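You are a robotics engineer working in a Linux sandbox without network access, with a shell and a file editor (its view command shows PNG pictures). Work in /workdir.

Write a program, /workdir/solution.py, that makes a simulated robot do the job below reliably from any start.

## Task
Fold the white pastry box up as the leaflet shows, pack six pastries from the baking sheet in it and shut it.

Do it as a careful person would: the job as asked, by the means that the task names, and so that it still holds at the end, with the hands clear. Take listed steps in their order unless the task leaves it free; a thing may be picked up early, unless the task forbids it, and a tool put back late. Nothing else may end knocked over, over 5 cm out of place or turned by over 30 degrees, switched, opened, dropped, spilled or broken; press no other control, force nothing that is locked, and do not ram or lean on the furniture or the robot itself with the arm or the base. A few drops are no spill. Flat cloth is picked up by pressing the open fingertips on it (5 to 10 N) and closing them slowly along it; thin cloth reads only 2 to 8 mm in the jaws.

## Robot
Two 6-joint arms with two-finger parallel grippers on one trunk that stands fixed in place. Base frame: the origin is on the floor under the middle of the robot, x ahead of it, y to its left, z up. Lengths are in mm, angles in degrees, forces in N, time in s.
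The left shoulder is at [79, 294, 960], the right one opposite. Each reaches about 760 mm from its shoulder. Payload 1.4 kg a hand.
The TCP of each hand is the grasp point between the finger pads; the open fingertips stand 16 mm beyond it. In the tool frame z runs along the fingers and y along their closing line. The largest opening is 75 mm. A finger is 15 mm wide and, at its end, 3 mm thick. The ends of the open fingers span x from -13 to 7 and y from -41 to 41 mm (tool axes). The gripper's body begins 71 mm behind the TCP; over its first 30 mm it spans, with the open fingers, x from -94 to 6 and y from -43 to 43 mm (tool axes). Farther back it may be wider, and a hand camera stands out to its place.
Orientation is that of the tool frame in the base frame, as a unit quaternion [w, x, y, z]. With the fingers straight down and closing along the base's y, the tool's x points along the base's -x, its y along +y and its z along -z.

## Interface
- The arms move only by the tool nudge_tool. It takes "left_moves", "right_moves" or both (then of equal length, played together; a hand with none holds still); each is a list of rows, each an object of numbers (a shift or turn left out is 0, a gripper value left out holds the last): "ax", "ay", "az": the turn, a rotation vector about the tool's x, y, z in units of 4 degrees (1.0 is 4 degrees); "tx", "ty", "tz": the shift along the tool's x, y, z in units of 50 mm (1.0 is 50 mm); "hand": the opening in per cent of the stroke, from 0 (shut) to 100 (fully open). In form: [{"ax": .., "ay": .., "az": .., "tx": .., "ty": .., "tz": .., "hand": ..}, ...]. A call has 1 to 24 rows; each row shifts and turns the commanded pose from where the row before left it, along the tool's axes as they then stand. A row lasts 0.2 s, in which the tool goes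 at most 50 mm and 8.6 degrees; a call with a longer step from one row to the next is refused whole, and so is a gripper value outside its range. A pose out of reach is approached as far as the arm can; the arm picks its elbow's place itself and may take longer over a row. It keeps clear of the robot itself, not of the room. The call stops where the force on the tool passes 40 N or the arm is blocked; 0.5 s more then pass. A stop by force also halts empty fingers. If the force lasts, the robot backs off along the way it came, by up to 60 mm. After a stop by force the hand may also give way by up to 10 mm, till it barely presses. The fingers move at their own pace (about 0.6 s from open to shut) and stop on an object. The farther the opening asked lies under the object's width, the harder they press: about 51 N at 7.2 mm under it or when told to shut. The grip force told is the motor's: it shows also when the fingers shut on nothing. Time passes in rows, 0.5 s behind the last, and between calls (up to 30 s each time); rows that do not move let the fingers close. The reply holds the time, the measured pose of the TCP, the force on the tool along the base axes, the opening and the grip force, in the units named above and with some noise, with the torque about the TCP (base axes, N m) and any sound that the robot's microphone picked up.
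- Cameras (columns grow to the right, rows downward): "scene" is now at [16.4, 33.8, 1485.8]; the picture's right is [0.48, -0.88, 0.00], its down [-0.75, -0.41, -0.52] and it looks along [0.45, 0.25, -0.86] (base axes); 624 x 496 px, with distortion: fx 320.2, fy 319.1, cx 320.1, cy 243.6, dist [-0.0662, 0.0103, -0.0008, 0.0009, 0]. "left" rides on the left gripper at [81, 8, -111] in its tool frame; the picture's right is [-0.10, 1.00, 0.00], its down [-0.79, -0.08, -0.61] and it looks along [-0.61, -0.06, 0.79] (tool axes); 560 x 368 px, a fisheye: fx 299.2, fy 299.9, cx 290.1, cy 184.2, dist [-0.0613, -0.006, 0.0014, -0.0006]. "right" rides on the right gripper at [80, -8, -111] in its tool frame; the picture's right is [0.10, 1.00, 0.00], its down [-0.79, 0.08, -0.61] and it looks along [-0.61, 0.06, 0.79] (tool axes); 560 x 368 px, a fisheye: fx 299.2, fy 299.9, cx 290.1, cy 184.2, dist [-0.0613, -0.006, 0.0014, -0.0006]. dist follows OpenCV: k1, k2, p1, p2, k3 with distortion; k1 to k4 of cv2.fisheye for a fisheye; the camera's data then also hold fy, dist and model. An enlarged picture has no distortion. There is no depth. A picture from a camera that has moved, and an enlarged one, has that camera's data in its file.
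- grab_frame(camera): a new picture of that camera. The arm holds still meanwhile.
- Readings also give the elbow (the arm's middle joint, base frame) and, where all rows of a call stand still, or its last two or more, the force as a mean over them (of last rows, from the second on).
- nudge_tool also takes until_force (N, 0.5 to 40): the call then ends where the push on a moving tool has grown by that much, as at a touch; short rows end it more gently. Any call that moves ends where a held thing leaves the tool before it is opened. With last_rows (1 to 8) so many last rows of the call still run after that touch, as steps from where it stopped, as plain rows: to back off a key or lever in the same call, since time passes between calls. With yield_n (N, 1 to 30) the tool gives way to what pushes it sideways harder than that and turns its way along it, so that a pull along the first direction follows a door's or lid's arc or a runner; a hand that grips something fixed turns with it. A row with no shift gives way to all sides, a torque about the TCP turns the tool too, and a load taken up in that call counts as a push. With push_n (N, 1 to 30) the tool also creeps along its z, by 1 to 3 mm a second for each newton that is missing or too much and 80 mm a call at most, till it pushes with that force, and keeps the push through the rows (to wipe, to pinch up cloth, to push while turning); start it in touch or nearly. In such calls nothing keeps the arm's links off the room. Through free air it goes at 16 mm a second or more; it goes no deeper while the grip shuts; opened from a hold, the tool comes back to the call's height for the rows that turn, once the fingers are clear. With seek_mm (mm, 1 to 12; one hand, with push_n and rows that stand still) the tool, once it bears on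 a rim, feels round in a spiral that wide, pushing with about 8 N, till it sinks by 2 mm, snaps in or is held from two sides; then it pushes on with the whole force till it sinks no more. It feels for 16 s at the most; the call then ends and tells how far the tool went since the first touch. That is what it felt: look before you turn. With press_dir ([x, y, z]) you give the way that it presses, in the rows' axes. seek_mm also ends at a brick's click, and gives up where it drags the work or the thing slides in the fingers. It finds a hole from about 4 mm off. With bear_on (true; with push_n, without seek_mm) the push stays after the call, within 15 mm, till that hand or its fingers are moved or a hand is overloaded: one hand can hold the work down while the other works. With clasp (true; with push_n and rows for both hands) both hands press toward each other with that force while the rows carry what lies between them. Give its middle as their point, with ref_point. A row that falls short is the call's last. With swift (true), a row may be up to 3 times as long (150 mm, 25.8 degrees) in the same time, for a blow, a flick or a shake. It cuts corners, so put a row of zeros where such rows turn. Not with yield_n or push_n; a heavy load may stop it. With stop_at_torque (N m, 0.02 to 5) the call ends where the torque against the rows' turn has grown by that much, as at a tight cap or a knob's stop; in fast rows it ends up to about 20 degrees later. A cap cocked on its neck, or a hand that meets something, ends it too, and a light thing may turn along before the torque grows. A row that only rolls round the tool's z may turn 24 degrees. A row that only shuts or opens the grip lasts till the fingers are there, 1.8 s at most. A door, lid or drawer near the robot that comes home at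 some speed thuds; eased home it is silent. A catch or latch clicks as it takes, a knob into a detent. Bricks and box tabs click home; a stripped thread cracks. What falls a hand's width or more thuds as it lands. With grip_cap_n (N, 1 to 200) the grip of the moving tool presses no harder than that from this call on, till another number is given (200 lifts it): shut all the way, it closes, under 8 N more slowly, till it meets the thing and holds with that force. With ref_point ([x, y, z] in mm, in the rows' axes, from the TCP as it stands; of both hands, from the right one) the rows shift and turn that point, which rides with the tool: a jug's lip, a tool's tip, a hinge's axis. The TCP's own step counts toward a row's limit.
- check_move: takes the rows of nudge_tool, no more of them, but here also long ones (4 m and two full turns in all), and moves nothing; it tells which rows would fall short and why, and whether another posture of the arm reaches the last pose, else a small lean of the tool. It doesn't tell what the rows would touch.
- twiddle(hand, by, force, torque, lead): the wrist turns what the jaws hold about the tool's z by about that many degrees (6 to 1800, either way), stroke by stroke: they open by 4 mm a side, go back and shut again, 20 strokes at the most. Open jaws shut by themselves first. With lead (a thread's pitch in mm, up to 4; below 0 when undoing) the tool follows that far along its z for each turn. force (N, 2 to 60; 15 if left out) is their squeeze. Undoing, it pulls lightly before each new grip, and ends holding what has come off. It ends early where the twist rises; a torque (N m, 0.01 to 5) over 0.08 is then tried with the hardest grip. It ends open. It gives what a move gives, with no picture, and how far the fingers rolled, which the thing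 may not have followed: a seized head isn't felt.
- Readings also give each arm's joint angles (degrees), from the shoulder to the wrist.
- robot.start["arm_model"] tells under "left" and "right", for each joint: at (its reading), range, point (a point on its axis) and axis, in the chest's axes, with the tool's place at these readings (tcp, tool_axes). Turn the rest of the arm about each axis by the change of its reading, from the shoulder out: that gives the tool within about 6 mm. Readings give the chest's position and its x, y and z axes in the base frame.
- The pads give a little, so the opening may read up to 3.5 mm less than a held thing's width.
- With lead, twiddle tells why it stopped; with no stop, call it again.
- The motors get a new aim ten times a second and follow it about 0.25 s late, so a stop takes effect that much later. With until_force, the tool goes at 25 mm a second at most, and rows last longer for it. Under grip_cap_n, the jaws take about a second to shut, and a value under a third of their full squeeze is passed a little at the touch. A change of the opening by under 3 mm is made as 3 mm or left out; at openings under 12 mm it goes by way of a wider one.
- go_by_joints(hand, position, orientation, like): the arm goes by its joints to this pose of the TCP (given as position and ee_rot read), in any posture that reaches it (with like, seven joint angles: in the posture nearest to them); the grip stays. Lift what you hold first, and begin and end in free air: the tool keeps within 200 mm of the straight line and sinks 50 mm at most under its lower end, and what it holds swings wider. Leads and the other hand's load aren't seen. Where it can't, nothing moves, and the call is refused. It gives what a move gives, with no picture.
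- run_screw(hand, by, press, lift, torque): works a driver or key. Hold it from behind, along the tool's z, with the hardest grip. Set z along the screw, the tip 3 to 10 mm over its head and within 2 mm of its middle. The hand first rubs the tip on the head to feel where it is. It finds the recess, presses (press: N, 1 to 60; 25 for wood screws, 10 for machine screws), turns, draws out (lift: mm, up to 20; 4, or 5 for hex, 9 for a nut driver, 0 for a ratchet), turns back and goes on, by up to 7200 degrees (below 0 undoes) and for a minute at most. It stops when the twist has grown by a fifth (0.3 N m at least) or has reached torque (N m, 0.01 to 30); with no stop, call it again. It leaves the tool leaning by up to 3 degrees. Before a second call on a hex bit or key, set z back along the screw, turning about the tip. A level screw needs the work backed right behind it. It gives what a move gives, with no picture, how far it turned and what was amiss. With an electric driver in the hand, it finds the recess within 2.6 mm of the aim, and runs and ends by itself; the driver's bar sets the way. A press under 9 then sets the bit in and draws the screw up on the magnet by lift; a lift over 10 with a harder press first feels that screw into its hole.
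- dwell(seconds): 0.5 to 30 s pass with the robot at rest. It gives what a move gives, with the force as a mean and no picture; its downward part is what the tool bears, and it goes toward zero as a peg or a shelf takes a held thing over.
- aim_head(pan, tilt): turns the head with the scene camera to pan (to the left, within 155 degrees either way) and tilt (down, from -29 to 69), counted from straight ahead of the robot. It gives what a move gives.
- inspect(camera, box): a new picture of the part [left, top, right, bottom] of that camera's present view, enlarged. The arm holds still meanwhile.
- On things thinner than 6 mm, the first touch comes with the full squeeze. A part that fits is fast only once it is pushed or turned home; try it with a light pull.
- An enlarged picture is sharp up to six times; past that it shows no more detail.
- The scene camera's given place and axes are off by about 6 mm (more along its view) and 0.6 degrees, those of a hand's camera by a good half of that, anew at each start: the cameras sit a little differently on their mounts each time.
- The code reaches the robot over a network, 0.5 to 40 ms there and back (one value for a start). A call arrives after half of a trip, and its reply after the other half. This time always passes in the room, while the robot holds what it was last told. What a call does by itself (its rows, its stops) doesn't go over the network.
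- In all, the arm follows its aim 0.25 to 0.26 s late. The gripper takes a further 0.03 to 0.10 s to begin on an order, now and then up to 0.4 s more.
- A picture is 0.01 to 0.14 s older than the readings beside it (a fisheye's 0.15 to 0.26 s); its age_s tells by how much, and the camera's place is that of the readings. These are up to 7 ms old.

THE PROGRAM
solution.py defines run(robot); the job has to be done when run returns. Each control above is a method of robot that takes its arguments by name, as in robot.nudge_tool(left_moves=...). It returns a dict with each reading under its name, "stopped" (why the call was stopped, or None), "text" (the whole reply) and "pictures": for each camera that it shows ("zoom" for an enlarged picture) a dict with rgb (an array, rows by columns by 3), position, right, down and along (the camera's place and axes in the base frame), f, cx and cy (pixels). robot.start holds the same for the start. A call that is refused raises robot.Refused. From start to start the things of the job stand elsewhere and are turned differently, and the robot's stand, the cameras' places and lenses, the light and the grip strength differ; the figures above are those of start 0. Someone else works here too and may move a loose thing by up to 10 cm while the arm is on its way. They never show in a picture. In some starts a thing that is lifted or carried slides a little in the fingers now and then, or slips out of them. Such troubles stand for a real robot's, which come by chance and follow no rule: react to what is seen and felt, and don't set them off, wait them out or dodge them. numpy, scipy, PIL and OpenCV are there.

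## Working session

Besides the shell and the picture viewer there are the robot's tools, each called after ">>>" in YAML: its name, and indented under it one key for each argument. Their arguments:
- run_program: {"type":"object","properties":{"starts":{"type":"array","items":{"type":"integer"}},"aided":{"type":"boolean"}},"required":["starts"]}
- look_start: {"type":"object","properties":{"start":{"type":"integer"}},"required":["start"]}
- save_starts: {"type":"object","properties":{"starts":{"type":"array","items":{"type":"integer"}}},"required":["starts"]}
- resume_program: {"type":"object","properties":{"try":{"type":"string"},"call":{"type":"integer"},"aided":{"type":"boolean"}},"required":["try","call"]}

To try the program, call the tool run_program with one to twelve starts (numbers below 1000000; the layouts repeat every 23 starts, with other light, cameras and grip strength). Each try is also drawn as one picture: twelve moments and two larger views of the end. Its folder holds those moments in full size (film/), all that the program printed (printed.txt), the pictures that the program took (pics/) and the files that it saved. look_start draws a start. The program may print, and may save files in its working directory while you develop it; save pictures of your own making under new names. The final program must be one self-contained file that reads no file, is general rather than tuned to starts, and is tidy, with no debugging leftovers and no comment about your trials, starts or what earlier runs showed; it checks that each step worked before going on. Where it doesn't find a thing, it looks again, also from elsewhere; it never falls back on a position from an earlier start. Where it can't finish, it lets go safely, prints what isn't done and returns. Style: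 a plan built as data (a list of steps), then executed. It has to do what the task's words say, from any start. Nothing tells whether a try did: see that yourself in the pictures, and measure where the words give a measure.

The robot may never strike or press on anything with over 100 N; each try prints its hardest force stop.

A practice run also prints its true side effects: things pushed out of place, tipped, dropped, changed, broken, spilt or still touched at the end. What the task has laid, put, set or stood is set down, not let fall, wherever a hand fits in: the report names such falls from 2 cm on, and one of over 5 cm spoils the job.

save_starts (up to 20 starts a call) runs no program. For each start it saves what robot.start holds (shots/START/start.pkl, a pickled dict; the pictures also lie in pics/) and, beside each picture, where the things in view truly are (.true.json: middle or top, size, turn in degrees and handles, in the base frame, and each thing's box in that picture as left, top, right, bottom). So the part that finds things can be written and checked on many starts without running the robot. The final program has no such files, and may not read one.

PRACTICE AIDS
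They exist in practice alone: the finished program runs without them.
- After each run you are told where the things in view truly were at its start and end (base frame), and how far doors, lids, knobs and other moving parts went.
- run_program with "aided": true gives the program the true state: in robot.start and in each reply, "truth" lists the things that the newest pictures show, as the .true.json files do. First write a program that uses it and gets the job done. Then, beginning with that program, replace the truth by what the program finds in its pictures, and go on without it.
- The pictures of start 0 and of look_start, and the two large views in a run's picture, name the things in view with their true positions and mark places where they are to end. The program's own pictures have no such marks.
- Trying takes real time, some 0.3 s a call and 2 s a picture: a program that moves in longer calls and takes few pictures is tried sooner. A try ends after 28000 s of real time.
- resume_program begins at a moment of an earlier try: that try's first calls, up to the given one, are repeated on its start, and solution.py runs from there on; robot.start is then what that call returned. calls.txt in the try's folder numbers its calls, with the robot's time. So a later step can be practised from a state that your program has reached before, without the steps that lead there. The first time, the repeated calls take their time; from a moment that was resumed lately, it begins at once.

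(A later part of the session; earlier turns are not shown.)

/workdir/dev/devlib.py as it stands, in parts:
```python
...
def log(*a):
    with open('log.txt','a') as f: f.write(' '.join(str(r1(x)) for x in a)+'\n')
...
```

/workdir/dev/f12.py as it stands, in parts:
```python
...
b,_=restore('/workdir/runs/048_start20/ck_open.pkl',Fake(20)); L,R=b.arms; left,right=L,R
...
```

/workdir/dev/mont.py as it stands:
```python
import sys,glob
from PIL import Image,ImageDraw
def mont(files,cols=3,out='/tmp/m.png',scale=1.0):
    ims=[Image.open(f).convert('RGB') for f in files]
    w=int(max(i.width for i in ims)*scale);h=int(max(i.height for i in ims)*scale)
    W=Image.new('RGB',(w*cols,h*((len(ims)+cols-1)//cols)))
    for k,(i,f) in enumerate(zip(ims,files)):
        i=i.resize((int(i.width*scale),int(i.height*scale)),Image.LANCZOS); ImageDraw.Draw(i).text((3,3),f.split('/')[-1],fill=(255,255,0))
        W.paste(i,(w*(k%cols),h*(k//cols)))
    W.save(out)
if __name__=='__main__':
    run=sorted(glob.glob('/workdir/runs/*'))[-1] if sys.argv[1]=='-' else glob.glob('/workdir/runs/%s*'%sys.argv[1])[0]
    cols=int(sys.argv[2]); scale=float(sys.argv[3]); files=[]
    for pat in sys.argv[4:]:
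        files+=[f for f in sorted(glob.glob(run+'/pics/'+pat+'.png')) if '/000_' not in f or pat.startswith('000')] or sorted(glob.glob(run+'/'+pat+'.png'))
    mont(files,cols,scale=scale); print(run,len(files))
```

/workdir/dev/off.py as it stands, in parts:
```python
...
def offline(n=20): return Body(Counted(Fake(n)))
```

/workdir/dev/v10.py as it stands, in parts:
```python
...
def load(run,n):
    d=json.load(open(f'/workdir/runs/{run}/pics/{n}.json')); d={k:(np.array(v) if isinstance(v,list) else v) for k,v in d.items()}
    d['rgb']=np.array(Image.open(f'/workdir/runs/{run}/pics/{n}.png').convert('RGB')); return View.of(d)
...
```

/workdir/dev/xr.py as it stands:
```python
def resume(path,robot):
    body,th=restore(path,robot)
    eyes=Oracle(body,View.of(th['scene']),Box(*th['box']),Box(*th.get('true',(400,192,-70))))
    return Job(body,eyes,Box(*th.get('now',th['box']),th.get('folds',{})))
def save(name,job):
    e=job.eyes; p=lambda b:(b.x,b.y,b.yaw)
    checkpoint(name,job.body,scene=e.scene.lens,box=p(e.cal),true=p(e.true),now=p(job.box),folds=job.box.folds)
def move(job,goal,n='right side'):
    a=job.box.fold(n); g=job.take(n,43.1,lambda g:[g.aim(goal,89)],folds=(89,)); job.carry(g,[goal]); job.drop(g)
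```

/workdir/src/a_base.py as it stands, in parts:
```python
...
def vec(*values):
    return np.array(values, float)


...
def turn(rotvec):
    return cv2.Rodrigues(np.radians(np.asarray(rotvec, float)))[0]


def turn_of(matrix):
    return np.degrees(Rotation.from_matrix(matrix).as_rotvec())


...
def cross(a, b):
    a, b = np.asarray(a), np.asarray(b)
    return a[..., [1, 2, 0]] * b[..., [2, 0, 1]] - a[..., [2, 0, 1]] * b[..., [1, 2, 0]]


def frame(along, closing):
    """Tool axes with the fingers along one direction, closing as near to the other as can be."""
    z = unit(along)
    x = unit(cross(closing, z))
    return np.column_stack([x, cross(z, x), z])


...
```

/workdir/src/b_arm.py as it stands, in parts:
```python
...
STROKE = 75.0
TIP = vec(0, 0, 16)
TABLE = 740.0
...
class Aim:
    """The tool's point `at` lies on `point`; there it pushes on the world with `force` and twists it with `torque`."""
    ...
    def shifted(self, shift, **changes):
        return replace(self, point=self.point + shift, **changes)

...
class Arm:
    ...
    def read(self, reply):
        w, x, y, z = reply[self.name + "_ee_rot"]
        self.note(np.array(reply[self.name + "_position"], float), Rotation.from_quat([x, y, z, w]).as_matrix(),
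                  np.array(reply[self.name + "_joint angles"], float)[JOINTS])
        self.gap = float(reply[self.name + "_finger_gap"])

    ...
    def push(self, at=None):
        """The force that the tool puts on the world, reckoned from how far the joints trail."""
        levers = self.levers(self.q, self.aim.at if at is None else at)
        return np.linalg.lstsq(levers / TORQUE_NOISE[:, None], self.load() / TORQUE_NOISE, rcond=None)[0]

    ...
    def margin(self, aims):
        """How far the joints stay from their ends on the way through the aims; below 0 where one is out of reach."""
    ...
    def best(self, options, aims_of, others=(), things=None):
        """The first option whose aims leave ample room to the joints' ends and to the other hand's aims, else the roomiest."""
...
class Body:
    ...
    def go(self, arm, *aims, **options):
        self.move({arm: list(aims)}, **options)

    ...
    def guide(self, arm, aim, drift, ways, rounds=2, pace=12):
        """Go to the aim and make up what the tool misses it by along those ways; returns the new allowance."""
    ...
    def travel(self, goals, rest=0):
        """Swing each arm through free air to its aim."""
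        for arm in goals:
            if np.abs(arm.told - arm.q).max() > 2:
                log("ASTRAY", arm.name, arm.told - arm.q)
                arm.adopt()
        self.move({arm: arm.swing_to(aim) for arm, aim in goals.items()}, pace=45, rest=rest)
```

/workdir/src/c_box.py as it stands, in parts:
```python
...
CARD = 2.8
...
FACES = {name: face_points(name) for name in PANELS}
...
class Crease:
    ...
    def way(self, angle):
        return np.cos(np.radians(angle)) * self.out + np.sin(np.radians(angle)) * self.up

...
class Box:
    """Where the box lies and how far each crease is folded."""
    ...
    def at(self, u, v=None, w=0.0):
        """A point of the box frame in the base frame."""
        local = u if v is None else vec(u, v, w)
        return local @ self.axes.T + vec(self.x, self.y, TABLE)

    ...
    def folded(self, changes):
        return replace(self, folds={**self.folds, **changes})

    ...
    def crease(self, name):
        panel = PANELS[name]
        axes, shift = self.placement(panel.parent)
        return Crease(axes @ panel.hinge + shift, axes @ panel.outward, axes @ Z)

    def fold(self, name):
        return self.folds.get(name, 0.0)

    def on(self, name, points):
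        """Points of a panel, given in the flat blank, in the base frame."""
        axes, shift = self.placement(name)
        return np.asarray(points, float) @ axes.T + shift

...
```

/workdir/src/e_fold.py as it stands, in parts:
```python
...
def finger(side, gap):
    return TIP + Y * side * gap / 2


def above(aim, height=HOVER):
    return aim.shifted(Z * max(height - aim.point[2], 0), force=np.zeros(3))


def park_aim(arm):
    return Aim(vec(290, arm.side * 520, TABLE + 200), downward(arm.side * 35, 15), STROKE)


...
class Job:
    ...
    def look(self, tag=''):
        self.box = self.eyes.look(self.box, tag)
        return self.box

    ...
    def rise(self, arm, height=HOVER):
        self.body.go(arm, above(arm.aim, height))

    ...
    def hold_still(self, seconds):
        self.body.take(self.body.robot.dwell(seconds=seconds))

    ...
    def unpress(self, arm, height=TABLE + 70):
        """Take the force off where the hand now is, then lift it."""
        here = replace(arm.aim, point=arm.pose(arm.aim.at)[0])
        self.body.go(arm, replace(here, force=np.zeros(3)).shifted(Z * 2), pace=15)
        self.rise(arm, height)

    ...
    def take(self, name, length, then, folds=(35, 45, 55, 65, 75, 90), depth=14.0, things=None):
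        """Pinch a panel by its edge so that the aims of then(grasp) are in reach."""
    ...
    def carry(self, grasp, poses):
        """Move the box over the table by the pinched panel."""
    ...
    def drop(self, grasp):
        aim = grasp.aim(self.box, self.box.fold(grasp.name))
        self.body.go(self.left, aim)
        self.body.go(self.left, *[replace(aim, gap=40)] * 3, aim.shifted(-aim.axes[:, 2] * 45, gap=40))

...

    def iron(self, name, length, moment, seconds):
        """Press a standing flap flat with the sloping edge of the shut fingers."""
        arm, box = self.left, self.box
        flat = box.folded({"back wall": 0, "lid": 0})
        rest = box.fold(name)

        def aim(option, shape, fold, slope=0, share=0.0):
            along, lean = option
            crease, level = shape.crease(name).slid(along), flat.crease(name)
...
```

```bash
cd /workdir; dev/lg 'rs|ls|rfe|rbe|lfe|lbe|fw|wt|iw|llw|rlw' | tail -32; cd dev; python3 mont.py - 4 0.6 '*_zoom'
```

```text
06:19
  shut (-50, -25) 70 35
      miss [ 0.8 -5. ] drift [-0.6  4. ]
      miss [0.  1.4] drift [-0.6  2.8]
      miss [0.9 2.9] drift [-1.4  0.5]
      miss [-1.8 -2.4] drift [0.1 2.4]
      miss [ 1.6 -2.3] drift [-1.2  4.3]
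      miss [ 0.2 -1.1] drift [-1.4  5.1]
      miss [1. 2.] drift [-2.2  3.5]
      miss [-1.4  1. ] drift [-1.1  2.7]
      miss [-1.3  0.5] drift [-0.1  2.3]
      miss [ 1.3 -2.4] drift [-1.1  4.2]
[399 715s]  lid: [405.4 243.4   6.9] tilt 0 bw?=90 l=58 lf=59
      miss [3.1 6.6] drift [-2.5 -5.3]
      miss [-0.7 -2.2] drift [-2.  -3.5]
[403 719s]  near: [405.6 243.9   6.8] tilt 0 bw?=90 l=58 lf=59
[407 722s]  handed: [404.7 241.3   8. ] tilt 0 bw?=90 l=60 lf=54
  lower -0.5
   [61.  25.  17.  75.   1.5  0. ] miss [3.  4.1] F [ 0.5  1.2 -2.1] [ 0.  -0.7 -1.3] gap 74.9 -1.4
[411 730s]  tuck: [405.  239.1   8.5] tilt 0 bw=91 l=63 lf=54
   [64.  23.   7.  52.   1.5  0. ] miss [  5.7 -14.8] F [ 1.4  1.6 -5. ] [ 0.  -0.7 -1.3] gap 53.6 0.7
[413 731s]  tuck: [407.6 238.2  10.1] tilt 0 bw=84 l=64 lf=51
   [64. 25.  6. 40.  1.  2.] miss [ 18.2 -17.4] F [ 3.   6.8 -9.6] [-0.   1.4 -1.8] gap 42.4 0.2
[415 732s]  tuck: [409.7 241.1   9.6] tilt 0 bw=82 l=67 lf=32
   [64.  32.   6.  38.   0.5  5. ] miss [20.6 38.9] F [ 0.5  9.2 -4.1] [ 0.   4.3 -2.6] gap 38.8 -5.7
[417 733s]  tuck: [408.1 245.7   8.3] tilt 0 bw=86 l?=67 lf=-7
   [65.  37.   7.  38.   0.5  7.5] miss [30.5 20.2] F [ 0.6 12.5 -4.8] [-0.   6.6 -3.6] gap 39.1 -7.5
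[419 735s]  tuck: [408.1 245.7   8.3] tilt 0 bw=86 l=80
/workdir/runs/053_start20 9
```

View /tmp/m.png

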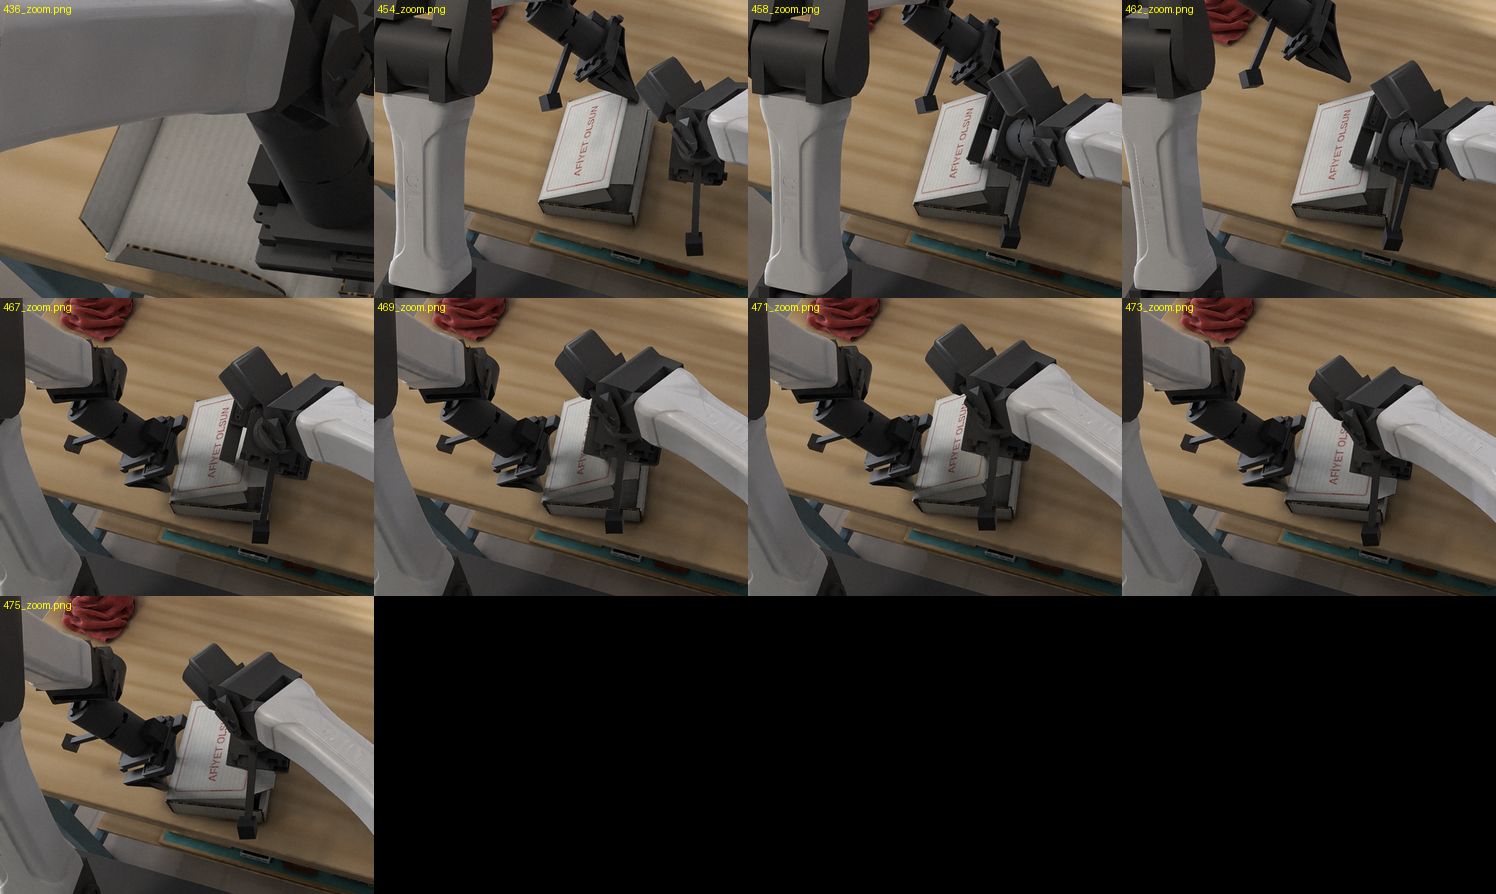

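```bash
cd /workdir; cat dev/off.py dev/f12.py; cat > dev/f13.py <<'E'
exec(open('/workdir/dev/off.py').read()); b=offline()
def tool(box,tilt,lean,flip=1):
    c=box.crease('back wall'); return turn(c.axis*tilt)@turn(c.out*lean)@frame(-Z,flip*c.out)
def ast(box,u,lid,tilt,lean,flip,push=0):
    p=box.folded({'back wall':90,'lid':lid}).on('lid',(u,245,0)); h=box.folded({'back wall':90}).crease('lid')
    return Aim(p,tool(box,tilt,lean,flip),36,finger(flip,36),-push*h.way(lid)+h.way(lid+90))
print('I: right astride, least tilt')
for pose in [(400,240,8),(400,220,10),(400,220,20),(400,200,20),(380,220,15),(420,220,25)]:
    box=Box(*pose); r=[]
    for lid in (58,66,80):
        ok=[(t,l,u) for t in range(-10,40,3) for l in (-25,-35,-15) for u in (-50,) if max(b.right.margin([ast(box,u,lid,t,l,f,p) for p in (0,8)]) for f in (1,-1))>6]
        r.append(ok[0] if ok else None)
    print(pose,r)
print('II: left astride, tilts ok')
for pose in [(400,250,170),(390,270,160),(380,250,180),(400,250,150),(380,270,-170)]:
    box=Box(*pose)
    for u in (-50,0,50):
        r=[]
        for f in (1,-1):
            ok=[t for t in range(-30,41,5) if min(b.left.margin([ast(box,u,lid,t,0,f,p) for p in (0,8)]) for lid in (58,80))>8]
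            r.append((ok[0],ok[-1]) if ok else None)
        print(pose,u,r)
print(b.left.range)
E
python3 dev/f13.py; python3 - <<'E'
import json,glob
for s in range(23):
    t=json.load(open(glob.glob(f'/workdir/shots/{s}/**/*scene*.true.json',recursive=True)[0]))
    t=t if isinstance(t,list) else t.get('things',t)
    print(s,[(x['name'][:6],[round(v) for v in x.get('centre',x.get('top',[0]))[:2]],x.get('yaw'),x.get('size')) for x in t if not x['name'].startswith(('white','pastry'))])
E
```

```text
"offline: the program's parts with an ideal robot"
import sys,os,glob
sys.path.insert(0,'/workdir/dev')
from fake import Fake
os.makedirs('/tmp/dry',exist_ok=True); os.chdir('/tmp/dry')
for f in sorted(glob.glob('/workdir/src/[a-z]_*.py'))+['/workdir/dev/devlib.py']: exec(compile(open(f).read(),f,'exec'))
def offline(n=20): return Body(Counted(Fake(n)))
exec(open('/workdir/dev/off.py').read())
b,_=restore('/workdir/runs/048_start20/ck_open.pkl',Fake(20)); L,R=b.arms; left,right=L,R
F={'back wall':17,'lid flap':58}
for pose in((405,238,7.7),(380,210,10),(400,200,20),(400,150,10),(400,110,0)):
  box=Box(*pose,F); crease=box.crease("back wall"); back, across = crease.out, crease.axis
  def tool(tilt, lean): return turn(across * tilt) @ turn(back * lean) @ frame(-Z, back)
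  def astride(option, lid, inside, tilt, gap, down=0.0, push=0.0):
            u, lean = option
            hinge = box.folded({"back wall": 90}).crease("lid")
            point = box.folded({"back wall": 90, "lid": lid}).on("lid", (u, 263 - inside, 0))
            axes, force = tool(tilt, lean), down * hinge.way(lid + 90) - push * hinge.way(lid)
            return Aim(point, axes, gap, finger(1, gap) + X * 5, force, cross(-gap * axes[:, 1] / 1000, -push * hinge.way(lid)))
  print(pose)
  for o in((-40,-15),(-40,-25),(-55,-25),(-55,-36),(-55,-45)):
    print('  ',o,[round(R.margin([astride(o,*a)])) for a in((57,25,28,75,2),(67,30,6,75,1.5),(67,38,5,45,.5,10),(67,38,10,40,.5,10),(67,38,15,35,.5,10),(82,42,18,45,2,10),(91,36,18,75,12))])
I: right astride, least tilt
(400, 240, 8) [(-4, -35, -50), (-1, -35, -50), (-10, -35, -50)]
(400, 220, 10) [(-10, -35, -50), (-4, -25, -50), (-10, -35, -50)]
(400, 220, 20) [(-10, -35, -50), (-10, -35, -50), (-10, -25, -50)]
(400, 200, 20) [(-10, -25, -50), (-10, -25, -50), (-10, -25, -50)]
(380, 220, 15) [(-10, -35, -50), (-7, -25, -50), (-10, -25, -50)]
(420, 220, 25) [(-10, -35, -50), (-10, -35, -50), (-10, -25, -50)]
II: left astride, tilts ok
(400, 250, 170) -50 [None, (-30, 35)]
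(400, 250, 170) 0 [None, (-30, 40)]
(400, 250, 170) 50 [None, (-30, 40)]
(390, 270, 160) -50 [None, (-30, 20)]
(390, 270, 160) 0 [None, (-30, 30)]
(390, 270, 160) 50 [None, (-30, 40)]
(380, 250, 180) -50 [None, (-30, 40)]
(380, 250, 180) 0 [None, (-30, 40)]
(380, 250, 180) 50 [None, (-30, 40)]
(400, 250, 150) -50 [None, (-30, 15)]
(400, 250, 150) 0 [None, (-30, 25)]
(400, 250, 150) 50 [None, (-30, 30)]
(380, 270, -170) -50 [None, (-30, 40)]
(380, 270, -170) 0 [None, (-30, 40)]
(380, 270, -170) 50 [None, (-30, 40)]
[[-148.  173.]
 [ -88.  118.]
 [   2.  175.]
 [ -88.   88.]
 [   2.  178.]
 [-118.  118.]]
0 []
1 [('baking', [399, -134], -92.0, [260.0, 180.0, 8.0])]
2 [('baking', [441, -235], 102.0, [260.0, 180.0, 8.0])]
3 [('baking', [432, -211], -67.0, [260.0, 180.0, 8.0])]
4 []
5 [('baking', [380, -54], -115.0, [260.0, 180.0, 8.0])]
6 [('baking', [417, -193], -13.0, [260.0, 180.0, 8.0])]
7 [('baking', [349, -222], -75.0, [260.0, 180.0, 8.0])]
8 []
9 []
10 [('baking', [402, -41], -111.0, [260.0, 180.0, 8.0])]
11 []
12 [('baking', [428, -206], -71.0, [260.0, 180.0, 8.0]), ('leafle', [705, -185], -101.0, [420.0, 193.0, 265.0])]
13 []
14 [('baking', [502, -208], -119.0, [260.0, 180.0, 8.0])]
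15 [('baking', [362, -200], -96.0, [260.0, 180.0, 8.0])]
16 [('baking', [326, -131], 53.0, [260.0, 180.0, 8.0]), ('leafle', [628, -152], -83.0, [420.0, 193.0, 265.0])]
17 [('baking', [400, -221], 164.0, [260.0, 180.0, 8.0])]
18 [('baking', [429, -291], -176.0, [260.0, 180.0, 8.0])]
19 [('baking', [419, -283], 132.0, [260.0, 180.0, 8.0])]
20 []
21 []
22 [('baking', [473, -224], 37.0, [260.0, 180.0, 8.0])]
```

```bash
cd /workdir; python3 - <<'E'
s=open('src/e_fold.py').read()
i=s.index('    def iron(self')
s=s[:i]+'''    def lid_tool(self, tilt, lean):
        """Tool axes that close across the lid's crease, the fingers pointing back by tilt and to the left by lean."""
        crease = self.box.crease("back wall")
        return turn(crease.axis * tilt) @ turn(crease.out * lean) @ frame(-Z, crease.out)

    def raise_lid(self):
        """Swing the lid over by its flap with one fingertip while the other hand holds the front wall."""
        left, right, box = self.left, self.right, self.box
        crease, rest, flap = box.crease("back wall"), box.fold("back wall"), box.fold("lid flap")
        back, plane = crease.out, np.array([crease.out, Z])
        stages = [(rest, 0, 28), (28, 3, 28), (44, 7, 28), (60, 10, 28), (76, 11, 28), (88, 14, 32), (90, 28, 38), (90, 43, 44), (90, 57, 46)]

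        def clamp(option):
            aim = Aim(box.at(option[0], -73.3, 26), self.lid_tool(0, option[1]), 26)
            return [aim.shifted(-aim.axes[:, 2] * 45), aim]

        def lift(wall, lid, tilt):
            shape = box.folded({"back wall": wall, "lid": lid, "lid flap": flap + 2})
            point, normal = shape.on("lid flap", (70, 278, 0)), shape.crease("lid flap").way(flap + 92)
            lever = cross(crease.axis, point - shape.crease("lid" if wall > 80 else "back wall").origin) @ normal
            return Aim(point, self.lid_tool(-tilt, min(0, 1.2 * (tilt - 38))), 0, TIP - Y * 2, normal * 160 / lever)

        over, held = clamp(right.best([(u, lean) for lean in (-35, -25, -45) for u in (-60, -40, -78)], clamp,
                                      things=box.on("left side", FACES["left side"])))
        near = lift(*stages[0]).shifted(back * 18, force=np.zeros(3))
        self.body.travel({right: above(over, TABLE + 100), left: left.over(near, TABLE + 150)})
        self.body.go(right, over, held, pace=20)
        self.body.go(right, replace(held, gap=0), rest=1, grip_cap_n=40)
        self.body.go(right, replace(held, gap=0, force=-4 * Z), pace=10)
        self.body.go(left, near.shifted(Z * 45), near, pace=20)
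        drift = self.body.guide(left, near, np.zeros(3), plane)
        for stage in stages[1:]:
            drift = self.body.guide(left, lift(*stage), drift, plane, 1 + 2 * (stage == stages[-1]))
            if stage[0] == 88:
                away = held.shifted(Z * 12 - held.axes[:, 2] * 20)
                self.body.go(right, held, held, held, away, away.shifted(Z * 20 - back * 90))
        self.box = self.box.folded({"back wall": 90, "lid": 57})

    def tuck(self):
        """Take the lid over with one fingertip and push its flap in with the other, while the left hand backs the box."""
        left, right = self.left, self.right
        box = self.look(' lid')
        hinge, back = box.folded({"back wall": 90}).crease("lid"), box.axes[:, 1]
        bending = [(63, 50, 30, STROKE, 0), (66, 30, 20, 54, 0), (66, 15, 20, 54, 1), (66, 7, 20, 54, 4), (67, -3, 20, 54, 8),
                   (69, -6, 20, 54, 11), (75, -5, 20, 66, 11), (80.5, -4, 20, STROKE, 10)]

        def astride(option, lid, ahead, depth, gap, push=0.0, down=1.2):
            """The front fingertip is that far ahead of the lid's edge and under its face; the rear one lies on the lid."""
            u, lean = option
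            point = box.folded({"back wall": 90, "lid": lid}).on("lid", (u, 263 + ahead, depth))
            axes = self.lid_tool(np.degrees(np.arcsin(depth / gap)) + lid - 90, lean)
            return Aim(point, axes, gap, finger(-1, gap) + X * 5, down * hinge.way(lid + 90) - push * hinge.way(lid))

        def taking(option, lid, down=0.0):
            return astride(option, lid, 42, 42, STROKE, 0, down)

        def aims(option):
            return [taking(option, 57).shifted(Z * 25 - back * 25), taking(option, 57), astride(option, 91, -15, 0, STROKE, 0, 12)] + [
                astride(option, *stage) for stage in bending]

        def backing(tilt, force):
            axes = turn(-hinge.axis * tilt) @ frame(-Z, cross(-Z, back))
            return Aim(box.at(option[0], 78, 33), axes, 50, TIP - X * 4, -force * (back + 0.3 * Z))

        def backs(tilt):
            return [backing(tilt, 0).shifted(Z * 70 + back * 30), backing(tilt, 0).shifted(back * 20), backing(tilt, 16)]

        option = right.best([(u, lean) for lean in (-25, -30, -20, -35) for u in (-50, -40)], aims)
        stop = left.best([42, 35, 50], backs, aims(option)[1:])
        log('  tuck', option, stop, right.margin(aims(option)))
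        lid = box.fold("lid")
        self.body.travel({right: aims(option)[0]})
        drift = self.body.guide(right, taking(option, lid - 4), np.zeros(3), np.array([back, Z]))
        self.body.go(right, taking(option, lid + 1).shifted(drift), pace=8)
        self.body.move({right: [taking(option, lid + 1, 1.2).shifted(drift)], left: [left.aim.shifted(Z * 10, force=np.zeros(3))]}, pace=6)
        self.body.go(left, left.aim.shifted(Z * 30 + back * 60), pace=20)
        self.look(' handed')
        self.body.travel({left: backs(stop)[0]})
        self.body.go(left, backs(stop)[1], backing(stop, 0.5), pace=15)
        lower = 0.0
        for stage in bending:
            aim, way = astride(option, *stage), hinge.way(stage[0] + 90)
            self.body.move({right: [aim.shifted(drift - lower * way)], left: [backing(stop, max(0.5, aim.force @ back))]}, pace=8, grip_cap_n=200)
            miss = right.pose(aim.at)[0] + lower * way - aim.point
            drift = drift - 0.7 * (miss @ way) * way
            log('  ', vec(*stage), 'miss', vec(miss @ hinge.way(stage[0]), miss @ way), 'F', right.push() @ box.axes, aim.force @ box.axes, 'gap', right.gap,
                turn_of(right.pose()[1] @ aim.axes.T) @ box.axes, 'L', left.miss() @ box.axes)
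            seen = self.look(' tuck')
            if stage == bending[0]:
                crease = seen.crease("lid")
                lower = (crease.origin - right.pose(finger(1, aim.gap) + X * 5)[0]) @ crease.way(seen.fold("lid") + 90) - CARD / 2
                log('  lower', lower)
        drift = drift - lower * way
        self.body.move({right: [astride(option, 81, 0, 20, STROKE, 0, 2).shifted(drift)], left: [backing(stop, 0.5)]}, pace=8)
        self.look(' let')
        self.body.go(right, *[astride(option, *stage).shifted(drift) for stage in ((82, 2, 4, STROKE, 0, 2), (83, 2, -3, STROKE, 0, 2), (85, -18, -2, STROKE, 0, 3),
                                                                                  (91, -18, 0, STROKE, 0, 12))], pace=8)
        self.look(' home')
        self.body.move({right: [astride(option, 91, -18, 0, STROKE, 3, 14).shifted(drift)], left: [backing(stop, 7)]}, pace=8)
        self.hold_still(10)
        self.look(' pressed')
        with suppress(Stopped):
            self.body.move({right: [astride(option, 91, -18, 0, STROKE, 0, 8).shifted(drift)], left: [backing(stop, 0)]}, pace=8)
        self.body.go(left, *backs(stop)[1::-1], pace=15)
        self.look(' free')
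        self.unpress(right, TABLE + 100)
        self.body.travel({left: park_aim(left), right: park_aim(right)})
'''
open('src/e_fold.py','w').write(s)
E
cat > dev/x6.py <<'E'
def carry_by(job,name,goal,via=()):
    g=job.take(name,43.1,lambda g:[g.aim(p,89) for p in (*via,goal)],folds=(89,)); job.carry(g,[*via,goal]); job.drop(g); job.rise(job.left)
def run(robot):
    job=resume('/workdir/runs/048_start20/ck_open.pkl',robot); L=job.left; R=job.right
    carry_by(job,'left side',Box(400,220,18)); job.look('moved')
    job.raise_lid(); save('raised',job)
    job.tuck(); job.look('shut'); job.hold_still(30); job.look('shut')
E
dev/mk xr.py x6.py; python3 dev/fake.py 20; grep -v "miss \[" /tmp/dry/log.txt | cut -c1-200 | uniq | head -50
```

```text
built
  take (Grasp(name='left side', length=43.1, side=1, along=0, slant=0, depth=14.0), 89.7)
  pinch 2.5 [-2.6  1.7 -3.2] [-0.4 -0.9  2.7]
look moved
CHECKPOINT raised call 406
look  lid
  tuck (-50, -25) 50 27.1
  !! call 28: hands 2 table 134 plate 61
  !! call 29: hands 3 table 134 plate 61
  !! call 30: hands 4 table 148 plate 62
  !! call 31: hands 22 table 157 plate 62
look  handed
look  tuck
  lower -14.6
look  tuck
look  letTraceback (most recent call last):
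  File "/workdir/dev/fake.py", line 70, in <module>
    t=time.time(); run(f); print('dry ok',f.calls,'calls',f.rows,'rows',round(f.r['time_s']),'s; cpu',round(time.time()-t,1))
                   ~~~^^^
  File "<string>", line 1284, in run
  File "<string>", line 1188, in tuck
  File "<string>", line 399, in go
  File "<string>", line 388, in move
  File "<string>", line 282, in rows_to
Failed: the right hand cannot reach [374. 137. 788.]
```

```bash
cd /workdir; python3 - <<'E'
s=open('src/e_fold.py').read()
s=s.replace('''            return Aim(point, axes, gap, finger(-1, gap) + X * 5, down * hinge.way(lid + 90) - push * hinge.way(lid))
''','''            weight = down * hinge.way(lid + 90)
            return Aim(point, axes, gap, finger(-1, gap) + X * 5, weight - push * hinge.way(lid), cross(gap * axes[:, 1] / 1000, weight))
''')
s=s.replace("astride(option, lid, 42, 42, STROKE, 0, down)","astride(option, lid, 15, 64, STROKE, 0, down)")
s=s.replace("astride(option, 91, -15, 0, STROKE, 0, 12)]","astride(option, 91, 2, -4, STROKE, 0, 12)]")
s=s.replace('''((82, 2, 4, STROKE, 0, 2), (83, 2, -3, STROKE, 0, 2), (85, -18, -2, STROKE, 0, 3),
                                                                                  (91, -18, 0, STROKE, 0, 12))]''','''((82, 2, 7, STROKE, 0, 2), (86, 2, 2, STROKE, 0, 6), (91, 2, -4, STROKE, 0, 12))]''')
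s=s.replace("91, -18, 0, STROKE","91, 2, -4, STROKE")
s=s.replace("bending = [(63, 50, 30, STROKE, 0)","bending = [(63, 44, 36, STROKE, 0)")
open('src/e_fold.py','w').write(s)
E
dev/mk xr.py x6.py; python3 dev/fake.py 20; grep -v "miss \[" /tmp/dry/log.txt | cut -c1-200 | uniq | head -50
```

```text
built
dry ok 50 calls 250 rows 75 s; cpu 0.9
  take (Grasp(name='left side', length=43.1, side=1, along=0, slant=0, depth=14.0), 89.7)
  pinch 2.5 [-2.6  1.7 -3.2] [-0.4 -0.9  2.7]
look moved
CHECKPOINT raised call 406
look  lid
  tuck (-50, -25) 50 27.1
  !! call 28: hands 22 table 128 plate 68
look  handed
look  tuck
  lower -14.5
look  tuck
look  let
look  home
look  pressed
look  free
look shut
```

>>> resume_program:
  try: "048_start20"
  call: 381
  aided: true

```text
start 20: the program crashed; ended at 750 s after 49 calls; force stops 0; side effects: bake box back is still touched; bake box lid is still touched; bake box flap is still touched; picture: runs/054_start20/film.png
truly, at the start (base frame, mm): white pastry box middle [400.0, 192.0, 741.0], turned -70.0 degrees; pastry middle [473.0, -276.0, 753.0], turned -50.0 degrees; white pastry box inside top [402.0, 192.0, 743.0], turned -70.0 degrees; pastry middle [435.0, -173.0, 753.0], turned -81.0 degrees; pastry middle [539.0, -135.0, 753.0], turned -74.0 degrees; pastry middle [468.0, -102.0, 753.0], turned 19.0 degrees; pastry middle [402.0, -243.0, 753.0], turned 92.0 degrees; pastry middle [506.0, -205.0, 753.0], turned 41.0 degrees; white pastry box inner wall middle [261.0, 142.0, 741.0], turned to -0.0 degrees (shut 90.0, open 0.0); white pastry box wall top middle [284.0, 150.0, 741.0], turned to -0.0 degrees (shut 90.0, open 0.0); white pastry box front wall middle [307.0, 159.0, 741.0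], turned to -0.0 degrees (shut 90.0, open 0.0); white pastry box right front ear middle [347.0, 42.0, 741.0], turned to 0.0 degrees (shut 90.0, open 0.0); white pastry box right side middle [441.0, 76.0, 741.0], turned to 0.0 degrees (shut 90.0, open 0.0); white pastry box left front ear middle [264.0, 274.0, 741.0], turned to -0.0 degrees (shut 90.0, open 0.0); white pastry box left side middle [359.0, 308.0, 741.0], turned to 0.0 degrees (shut 90.0, open 0.0); white pastry box back wall middle [493.0, 225.0, 741.0], turned to -0.0 degrees (shut 90.0, open 0.0)
truly, at the end (base frame, mm): white pastry box middle [391.0, 222.0, 741.0], turned 17.0 degrees; pastry middle [473.0, -276.0, 753.0], turned -50.0 degrees; white pastry box inside top [391.0, 224.0, 743.0], turned 17.0 degrees; pastry middle [539.0, -135.0, 753.0], turned -74.0 degrees; pastry middle [468.0, -102.0, 753.0], turned 19.0 degrees; pastry middle [402.0, -243.0, 753.0], turned 92.0 degrees; pastry middle [506.0, -205.0, 753.0], turned 41.0 degrees; white pastry box left back ear middle [296.0, 270.0, 763.0], turned to 89.3 degrees (shut 90.0, open 0.0); white pastry box back wall middle [368.0, 297.0, 763.0], turned to 87.3 degrees (shut 90.0, open 0.0); white pastry box left lid wing middle [298.0, 196.0, 787.0], turned to 89.9 degrees (shut 90.0, open 0.0); white pastry box lid flap middle [410.0, 163.0, 803.0], turned to 97.2 degrees (shut 90.0, open 0.0); white pastry box lid middle [389.0, 231.0, 802.0], turned to 78.2 degrees (shut 90.0, open 0.0); white pastry box wall top middle [413.0, 152.0, 785.0], turned to 79.9 degrees (shut 90.0, open 0.0); white pastry box left side middle [294.0, 192.0, 763.0], turned to 89.6 degrees (shut 90.0, open 0.0); white pastry box inner wall middle [412.0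, 156.0, 765.0], turned to 99.0 degrees (shut 90.0, open 0.0); white pastry box front wall middle [414.0, 149.0, 763.0], turned to 89.4 degrees (shut 90.0, open 0.0)
truly, parts that move: white pastry box inner wall turns from 90 (shut) to 0 (open) degrees: -0 at the start, -0 to 100.2 on the way, 99 at the end; white pastry box wall top turns from 90 (shut) to 0 (open) degrees: -0 at the start, -0 to 80.3 on the way, 79.9 at the end; white pastry box front wall turns from 90 (shut) to 0 (open) degrees: -0 at the start, -0 to 89.6 on the way, 89.4 at the end; white pastry box right front ear turns from 90 (shut) to 0 (open) degrees: 0 at the start, 0 to 0 on the way, 0 at the end; white pastry box right side turns from 90 (shut) to 0 (open) degrees: 0 at the start, 0 to 90 on the way, 90 at the end; white pastry box left front ear turns from 90 (shut) to 0 (open) degrees: -0 at the start, -0 to 89.5 on the way, 89.5 at the end; white pastry box left side turns from 90 (shut) to 0 (open) degrees: 0 at the start, 0 to 89.7 on the way, 89.6 at the end; white pastry box back wall turns from 90 (shut) to 0 (open) degrees: -0 at the start, -0 to 90.6 on the way, 87.3 at the end
Traceback (most recent call last):
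  File "solution.py", line 1284, in run
    job.tuck(); job.look('shut'); job.hold_still(30); job.look('shut')
    ~~~~~~~~^^
  File "solution.py", line 1176, in tuck
    self.body.move({right: [aim.shifted(drift - lower * way)], left: [backing(stop, max(0.5, aim.force @ back))]}, pace=8, grip_cap_n=200)
    ~~~~~~~~~~~~~~^^^^^^^^^^^^^^^^^^^^^^^^^^^^^^^^^^^^^^^^^^^^^^^^^^^^^^^^^^^^^^^^^^^^^^^^^^^^^^^^^^^^^^^^^^^^^^^^^^^^^^^^^^^^^^^^^^^^^^^^
  File "solution.py", line 396, in move
    self.play({arm: part + [{"hand": part[-1]["hand"]}] * rest for arm, part in rows.items()}, **options)
    ~~~~~~~~~^^^^^^^^^^^^^^^^^^^^^^^^^^^^^^^^^^^^^^^^^^^^^^^^^^^^^^^^^^^^^^^^^^^^^^^^^^^^^^^^^^^^^^^^^^^^
  File "solution.py", line 376, in play
    raise Stopped(f"a move was {self.reply['stopped']}")
<run_path>.Stopped: a move was stopped in row 2 (right hand): the arm was blocked (hand on something outside); the commanded pose is now the measured one
```

```bash
cd /workdir; dev/lg 'rs|ls|rfe|rbe|lfe|lbe|fw|wt|iw|llw|rlw' | grep -v "  miss \[" | tail -34; cd dev; python3 mont.py - 5 0.5 '*_zoom'
```

```text
06:31
  take ('left side', 43.1, side=1, along=0, slant=0=14.0), 89.7)
  pinch 2.5 [-6.3  2.4 -5. ] [-0.9 -1.2  4.5]
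[393 702s] moved: [398.1 217.2  17.7] tilt 0 bw=16 l?=-2 lf?=53
CHECKPOINT raised call 408
[409 728s]  lid: [397.  220.5  16.8] tilt 0 bw?=90 l=58 lf=56
  tuck (-50, -25) 50 26.4
ASTRAY right [-0.3  0.1  1.5 -2.2 -0.6 -0.2]
[415 734s]  handed: [396.5 221.4  17.2] tilt 0 bw?=90 l=60 lf=54
ASTRAY left [-0.3  0.6 -2.2  1.3 -0.3 -0.2]
   [63. 44. 36. 75.  0.] miss [2.9 1.2] F [-0.7 -1.3 -0.8] [-0.  -0.5 -1.1] gap 74.9 [ 0.2 -0.3  0.4] L [ 1.9 -0.9  3.2]
[419 743s]  tuck: [398.2 213.2  18. ] tilt 0 bw=91 l=63 lf=54
  lower 3.4
   [66. 30. 20. 54.  0.] miss [6.5 1. ] F [-0.8 -0.7 -1.1] [ 0.  -0.5 -1.1] gap 54.1 [-0.6 -0.3  0.2] L [ 1.9 -0.9  3.2]
[421 744s]  tuck: [399.1 206.8  20.3] tilt 0 bw=91 l=63 lf=54
   [66. 15. 20. 54.  1.] miss [5.8 1.5] F [-0.2  0.4 -1.4] [-0.   0.4 -1.5] gap 54.3 [-0.7  0.3 -0.1] L [ 1.9 -0.9  3.2]
[423 745s]  tuck: [393.9 216.9  20. ] tilt 0 bw=91 l=66 lf=56
   [66.  7. 20. 54.  4.] miss [4.4 2. ] F [-0.4  2.8 -2.1] [-0.   3.2 -2.7] gap 54.5 [-0.5  0.6 -0.1] L [ 2.3 -1.6  3.3]
[425 746s]  tuck: [397.1 217.4  17.1] tilt 0 bw=90 l=68 lf=72
   [67. -3. 20. 54.  8.] miss [3.7 2. ] F [-1.3  6.1 -3.1] [-0.   6.9 -4.2] gap 54.7 [-0.6  0.5 -0.1] L [ 1.9 -0.9  2.3]
[427 747s]  tuck: [396.6 216.4  16.6] tilt 0 bw=89 l=70 lf=106
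   [69. -6. 20. 54. 11.] miss [ 4.2 -0.3] F [-1.2  9.6 -4.6] [-0.   9.8 -5.1] gap 55.1 [-1.2 -0.1  0.1] L [ 2.7  1.6 -0.5]
[429 749s]  tuck: [396.5 216.1  16.2] tilt 0 bw=85 l=76 lf=107
/workdir/runs/054_start20 12
```

```bash
cd /workdir; python3 - <<'E'
s=open('src/e_fold.py').read()
s=s.replace("(69, -6, 20, 54, 11), (75, -5, 20, 66, 11), (80.5, -4, 20, STROKE, 10)]","(74, -5, 20, 66, 8.5), (80.5, -4, 20, STROKE, 8)]")
s=s.replace("drift = drift - 0.7 * (miss @ way) * way\n","drift = drift - 0.7 * (miss - (miss @ hinge.axis) * hinge.axis if stage[4] < 2 else (miss @ way) * way)\n")
open('src/e_fold.py','w').write(s)
E
cat > dev/x6.py <<'E'
def run(robot):
    job=resume('/workdir/runs/054_start20/ck_raised.pkl',robot); L=job.left; R=job.right
    job.tuck(); job.look('shut'); job.hold_still(30); job.look('shut')
E
dev/mk xr.py x6.py; python3 dev/fake.py 20; grep -v "miss \[" /tmp/dry/log.txt | cut -c1-200 | uniq | head -5
```

```text
built
dry ok 24 calls 124 rows 37 s; cpu 0.5
look  lid
  tuck (-50, -25) 50 28.8
  !! call 3: hands 21 table 101 plate 65
look  handed
look  tuck
```

>>> resume_program:
  try: "054_start20"
  call: 408
  aided: true

```text
start 20: the program crashed; ended at 746 s after 17 calls; force stops 0; side effects: bake box back is still touched; bake box lid is still touched; bake box flap is still touched; picture: runs/055_start20/film.png
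truly, at the start (base frame, mm): white pastry box middle [400.0, 192.0, 741.0], turned -70.0 degrees; pastry middle [473.0, -276.0, 753.0], turned -50.0 degrees; white pastry box inside top [402.0, 192.0, 743.0], turned -70.0 degrees; pastry middle [435.0, -173.0, 753.0], turned -81.0 degrees; pastry middle [539.0, -135.0, 753.0], turned -74.0 degrees; pastry middle [468.0, -102.0, 753.0], turned 19.0 degrees; pastry middle [402.0, -243.0, 753.0], turned 92.0 degrees; pastry middle [506.0, -205.0, 753.0], turned 41.0 degrees; white pastry box inner wall middle [261.0, 142.0, 741.0], turned to -0.0 degrees (shut 90.0, open 0.0); white pastry box wall top middle [284.0, 150.0, 741.0], turned to -0.0 degrees (shut 90.0, open 0.0); white pastry box front wall middle [307.0, 159.0, 741.0], turned to -0.0 degrees (shut 90.0, open 0.0); white pastry box right front ear middle [347.0, 42.0, 741.0], turned to 0.0 degrees (shut 90.0, open 0.0); white pastry box right side middle [441.0, 76.0, 741.0], turned to 0.0 degrees (shut 90.0, open 0.0); white pastry box left front ear middle [264.0, 274.0, 741.0], turned to -0.0 degrees (shut 90.0, open 0.0); white pastry box left side middle [359.0, 308.0, 741.0], turned to 0.0 degrees (shut 90.0, open 0.0); white pastry box back wall middle [493.0, 225.0, 741.0], turned to -0.0 degrees (shut 90.0, open 0.0)
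truly, at the end (base frame, mm): white pastry box middle [393.0, 223.0, 741.0], turned 18.0 degrees; pastry middle [473.0, -276.0, 753.0], turned -50.0 degrees; white pastry box inside top [393.0, 225.0, 743.0], turned 18.0 degrees; pastry middle [435.0, -173.0, 753.0], turned -81.0 degrees; pastry middle [539.0, -135.0, 753.0], turned -74.0 degrees; pastry middle [468.0, -102.0, 753.0], turned 19.0 degrees; pastry middle [402.0, -243.0, 753.0], turned 92.0 degrees; pastry middle [506.0, -205.0, 753.0], turned 41.0 degrees; white pastry box left back ear middle [298.0, 270.0, 763.0], turned to 89.7 degrees (shut 90.0, open 0.0); white pastry box back wall middle [370.0, 296.0, 763.0], turned to 90.3 degrees (shut 90.0, open 0.0); white pastry box left lid wing middle [301.0, 194.0, 788.0], turned to 89.9 degrees (shut 90.0, open 0.0); white pastry box lid flap middle [416.0, 152.0, 810.0], turned to 54.1 degrees (shut 90.0, open 0.0); white pastry box lid middle [391.0, 230.0, 803.0], turned to 75.0 degrees (shut 90.0, open 0.0); white pastry box wall top middle [416.0, 153.0, 785.0], turned to 79.9 degrees (shut 90.0, open 0.0); white pastry box left side middle [297.0, 193.0, 763.0], turned to 89.6 degrees (shut 90.0, open 0.0); white pastry box inner wall middle [414.0, 157.0, 765.0], turned to 99.0 degrees (shut 90.0, open 0.0)
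truly, parts that move: white pastry box inner wall turns from 90 (shut) to 0 (open) degrees: -0 at the start, -0 to 100.2 on the way, 99 at the end; white pastry box wall top turns from 90 (shut) to 0 (open) degrees: -0 at the start, -0 to 80.3 on the way, 79.9 at the end; white pastry box front wall turns from 90 (shut) to 0 (open) degrees: -0 at the start, -0 to 89.6 on the way, 89.4 at the end; white pastry box right front ear turns from 90 (shut) to 0 (open) degrees: 0 at the start, 0 to 0 on the way, 0 at the end; white pastry box right side turns from 90 (shut) to 0 (open) degrees: 0 at the start, 0 to 90 on the way, 90 at the end; white pastry box left front ear turns from 90 (shut) to 0 (open) degrees: -0 at the start, -0 to 89.5 on the way, 89.5 at the end; white pastry box left side turns from 90 (shut) to 0 (open) degrees: 0 at the start, 0 to 89.7 on the way, 89.6 at the end; white pastry box back wall turns from 90 (shut) to 0 (open) degrees: -0 at the start, -0 to 90.6 on the way, 90.3 at the end
Traceback (most recent call last):
  File "solution.py", line 1280, in run
    job.tuck(); job.look('shut'); job.hold_still(30); job.look('shut')
    ~~~~~~~~^^
  File "solution.py", line 1176, in tuck
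    self.body.move({right: [aim.shifted(drift - lower * way)], left: [backing(stop, max(0.5, aim.force @ back))]}, pace=8, grip_cap_n=200)
    ~~~~~~~~~~~~~~^^^^^^^^^^^^^^^^^^^^^^^^^^^^^^^^^^^^^^^^^^^^^^^^^^^^^^^^^^^^^^^^^^^^^^^^^^^^^^^^^^^^^^^^^^^^^^^^^^^^^^^^^^^^^^^^^^^^^^^^
  File "solution.py", line 388, in move
    rows[arm] += arm.rows_to(aim, count)
                 ~~~~~~~~~~~^^^^^^^^^^^^
  File "solution.py", line 282, in rows_to
    raise Failed(f"the {self.name} hand cannot reach {between.point.round()}")
<run_path>.Failed: the right hand cannot reach [364. 155. 829.]
```

```bash
cd /workdir; dev/lg 'rs|ls|rfe|rbe|lfe|lbe|fw|wt|iw' | grep -v "  miss \[" | tail -34; cd dev; python3 mont.py - 5 0.5 '*_zoom'
```

```text
06:34
[409 728s]  lid: [397.  220.5  16.8] tilt 0 bw?=90 llw?=90 l=58 lf=56 rlw=91
  tuck (-50, -25) 50 26.4
ASTRAY right [-0.3  0.1  1.5 -2.2 -0.6 -0.2]
[415 734s]  handed: [396.2 222.6  16.7] tilt 0 bw?=90 llw=90 l=60 lf=54 rlw=91
ASTRAY left [-0.2  0.6 -2.1  1.3 -0.3 -0.3]
   [63. 44. 36. 75.  0.] miss [ 1.  -0.4] F [-0.6 -1.2 -0.9] [-0.  -0.5 -1.1] gap 74.9 [ 0.2 -0.4  0.4] L [ 1.2 -1.2  3.1]
[419 743s]  tuck: [398.9 213.2  17.7] tilt 0 bw=91 llw=90 l=62 lf=54 rlw?=91
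  lower 3.4
   [66. 30. 20. 54.  0.] miss [5.7 1. ] F [-0.9 -0.6 -1.2] [ 0.  -0.5 -1.1] gap 54.1 [-0.6 -0.4  0.2] L [ 1.2 -1.2  3.1]
[421 744s]  tuck: [399.5 207.8  19.5] tilt 0 bw=91 llw=90 l=63 lf=54 rlw?=91
   [66. 15. 20. 54.  1.] miss [3.3 3.4] F [-0.6  0.4 -1. ] [-0.   0.4 -1.5] gap 54.3 [-0.9  0.5  0.2] L [ 1.2 -1.2  3.1]
[423 745s]  tuck: [396.3 217.6  18.9] tilt 0 bw=90 llw=90 l=67 lf=56 rlw?=91
   [66.  7. 20. 54.  4.] miss [-3.4  3.5] F [-1.3  2.7 -1.6] [-0.   3.2 -2.7] gap 54.5 [-1.1  0.4  0. ] L [ 2.5 -1.5  3.9]
[425 746s]  tuck: [398.6 216.7  16.6] tilt 0 bw=90 llw=90 l=75 lf=54 rlw?=91
/workdir/runs/055_start20 6
```

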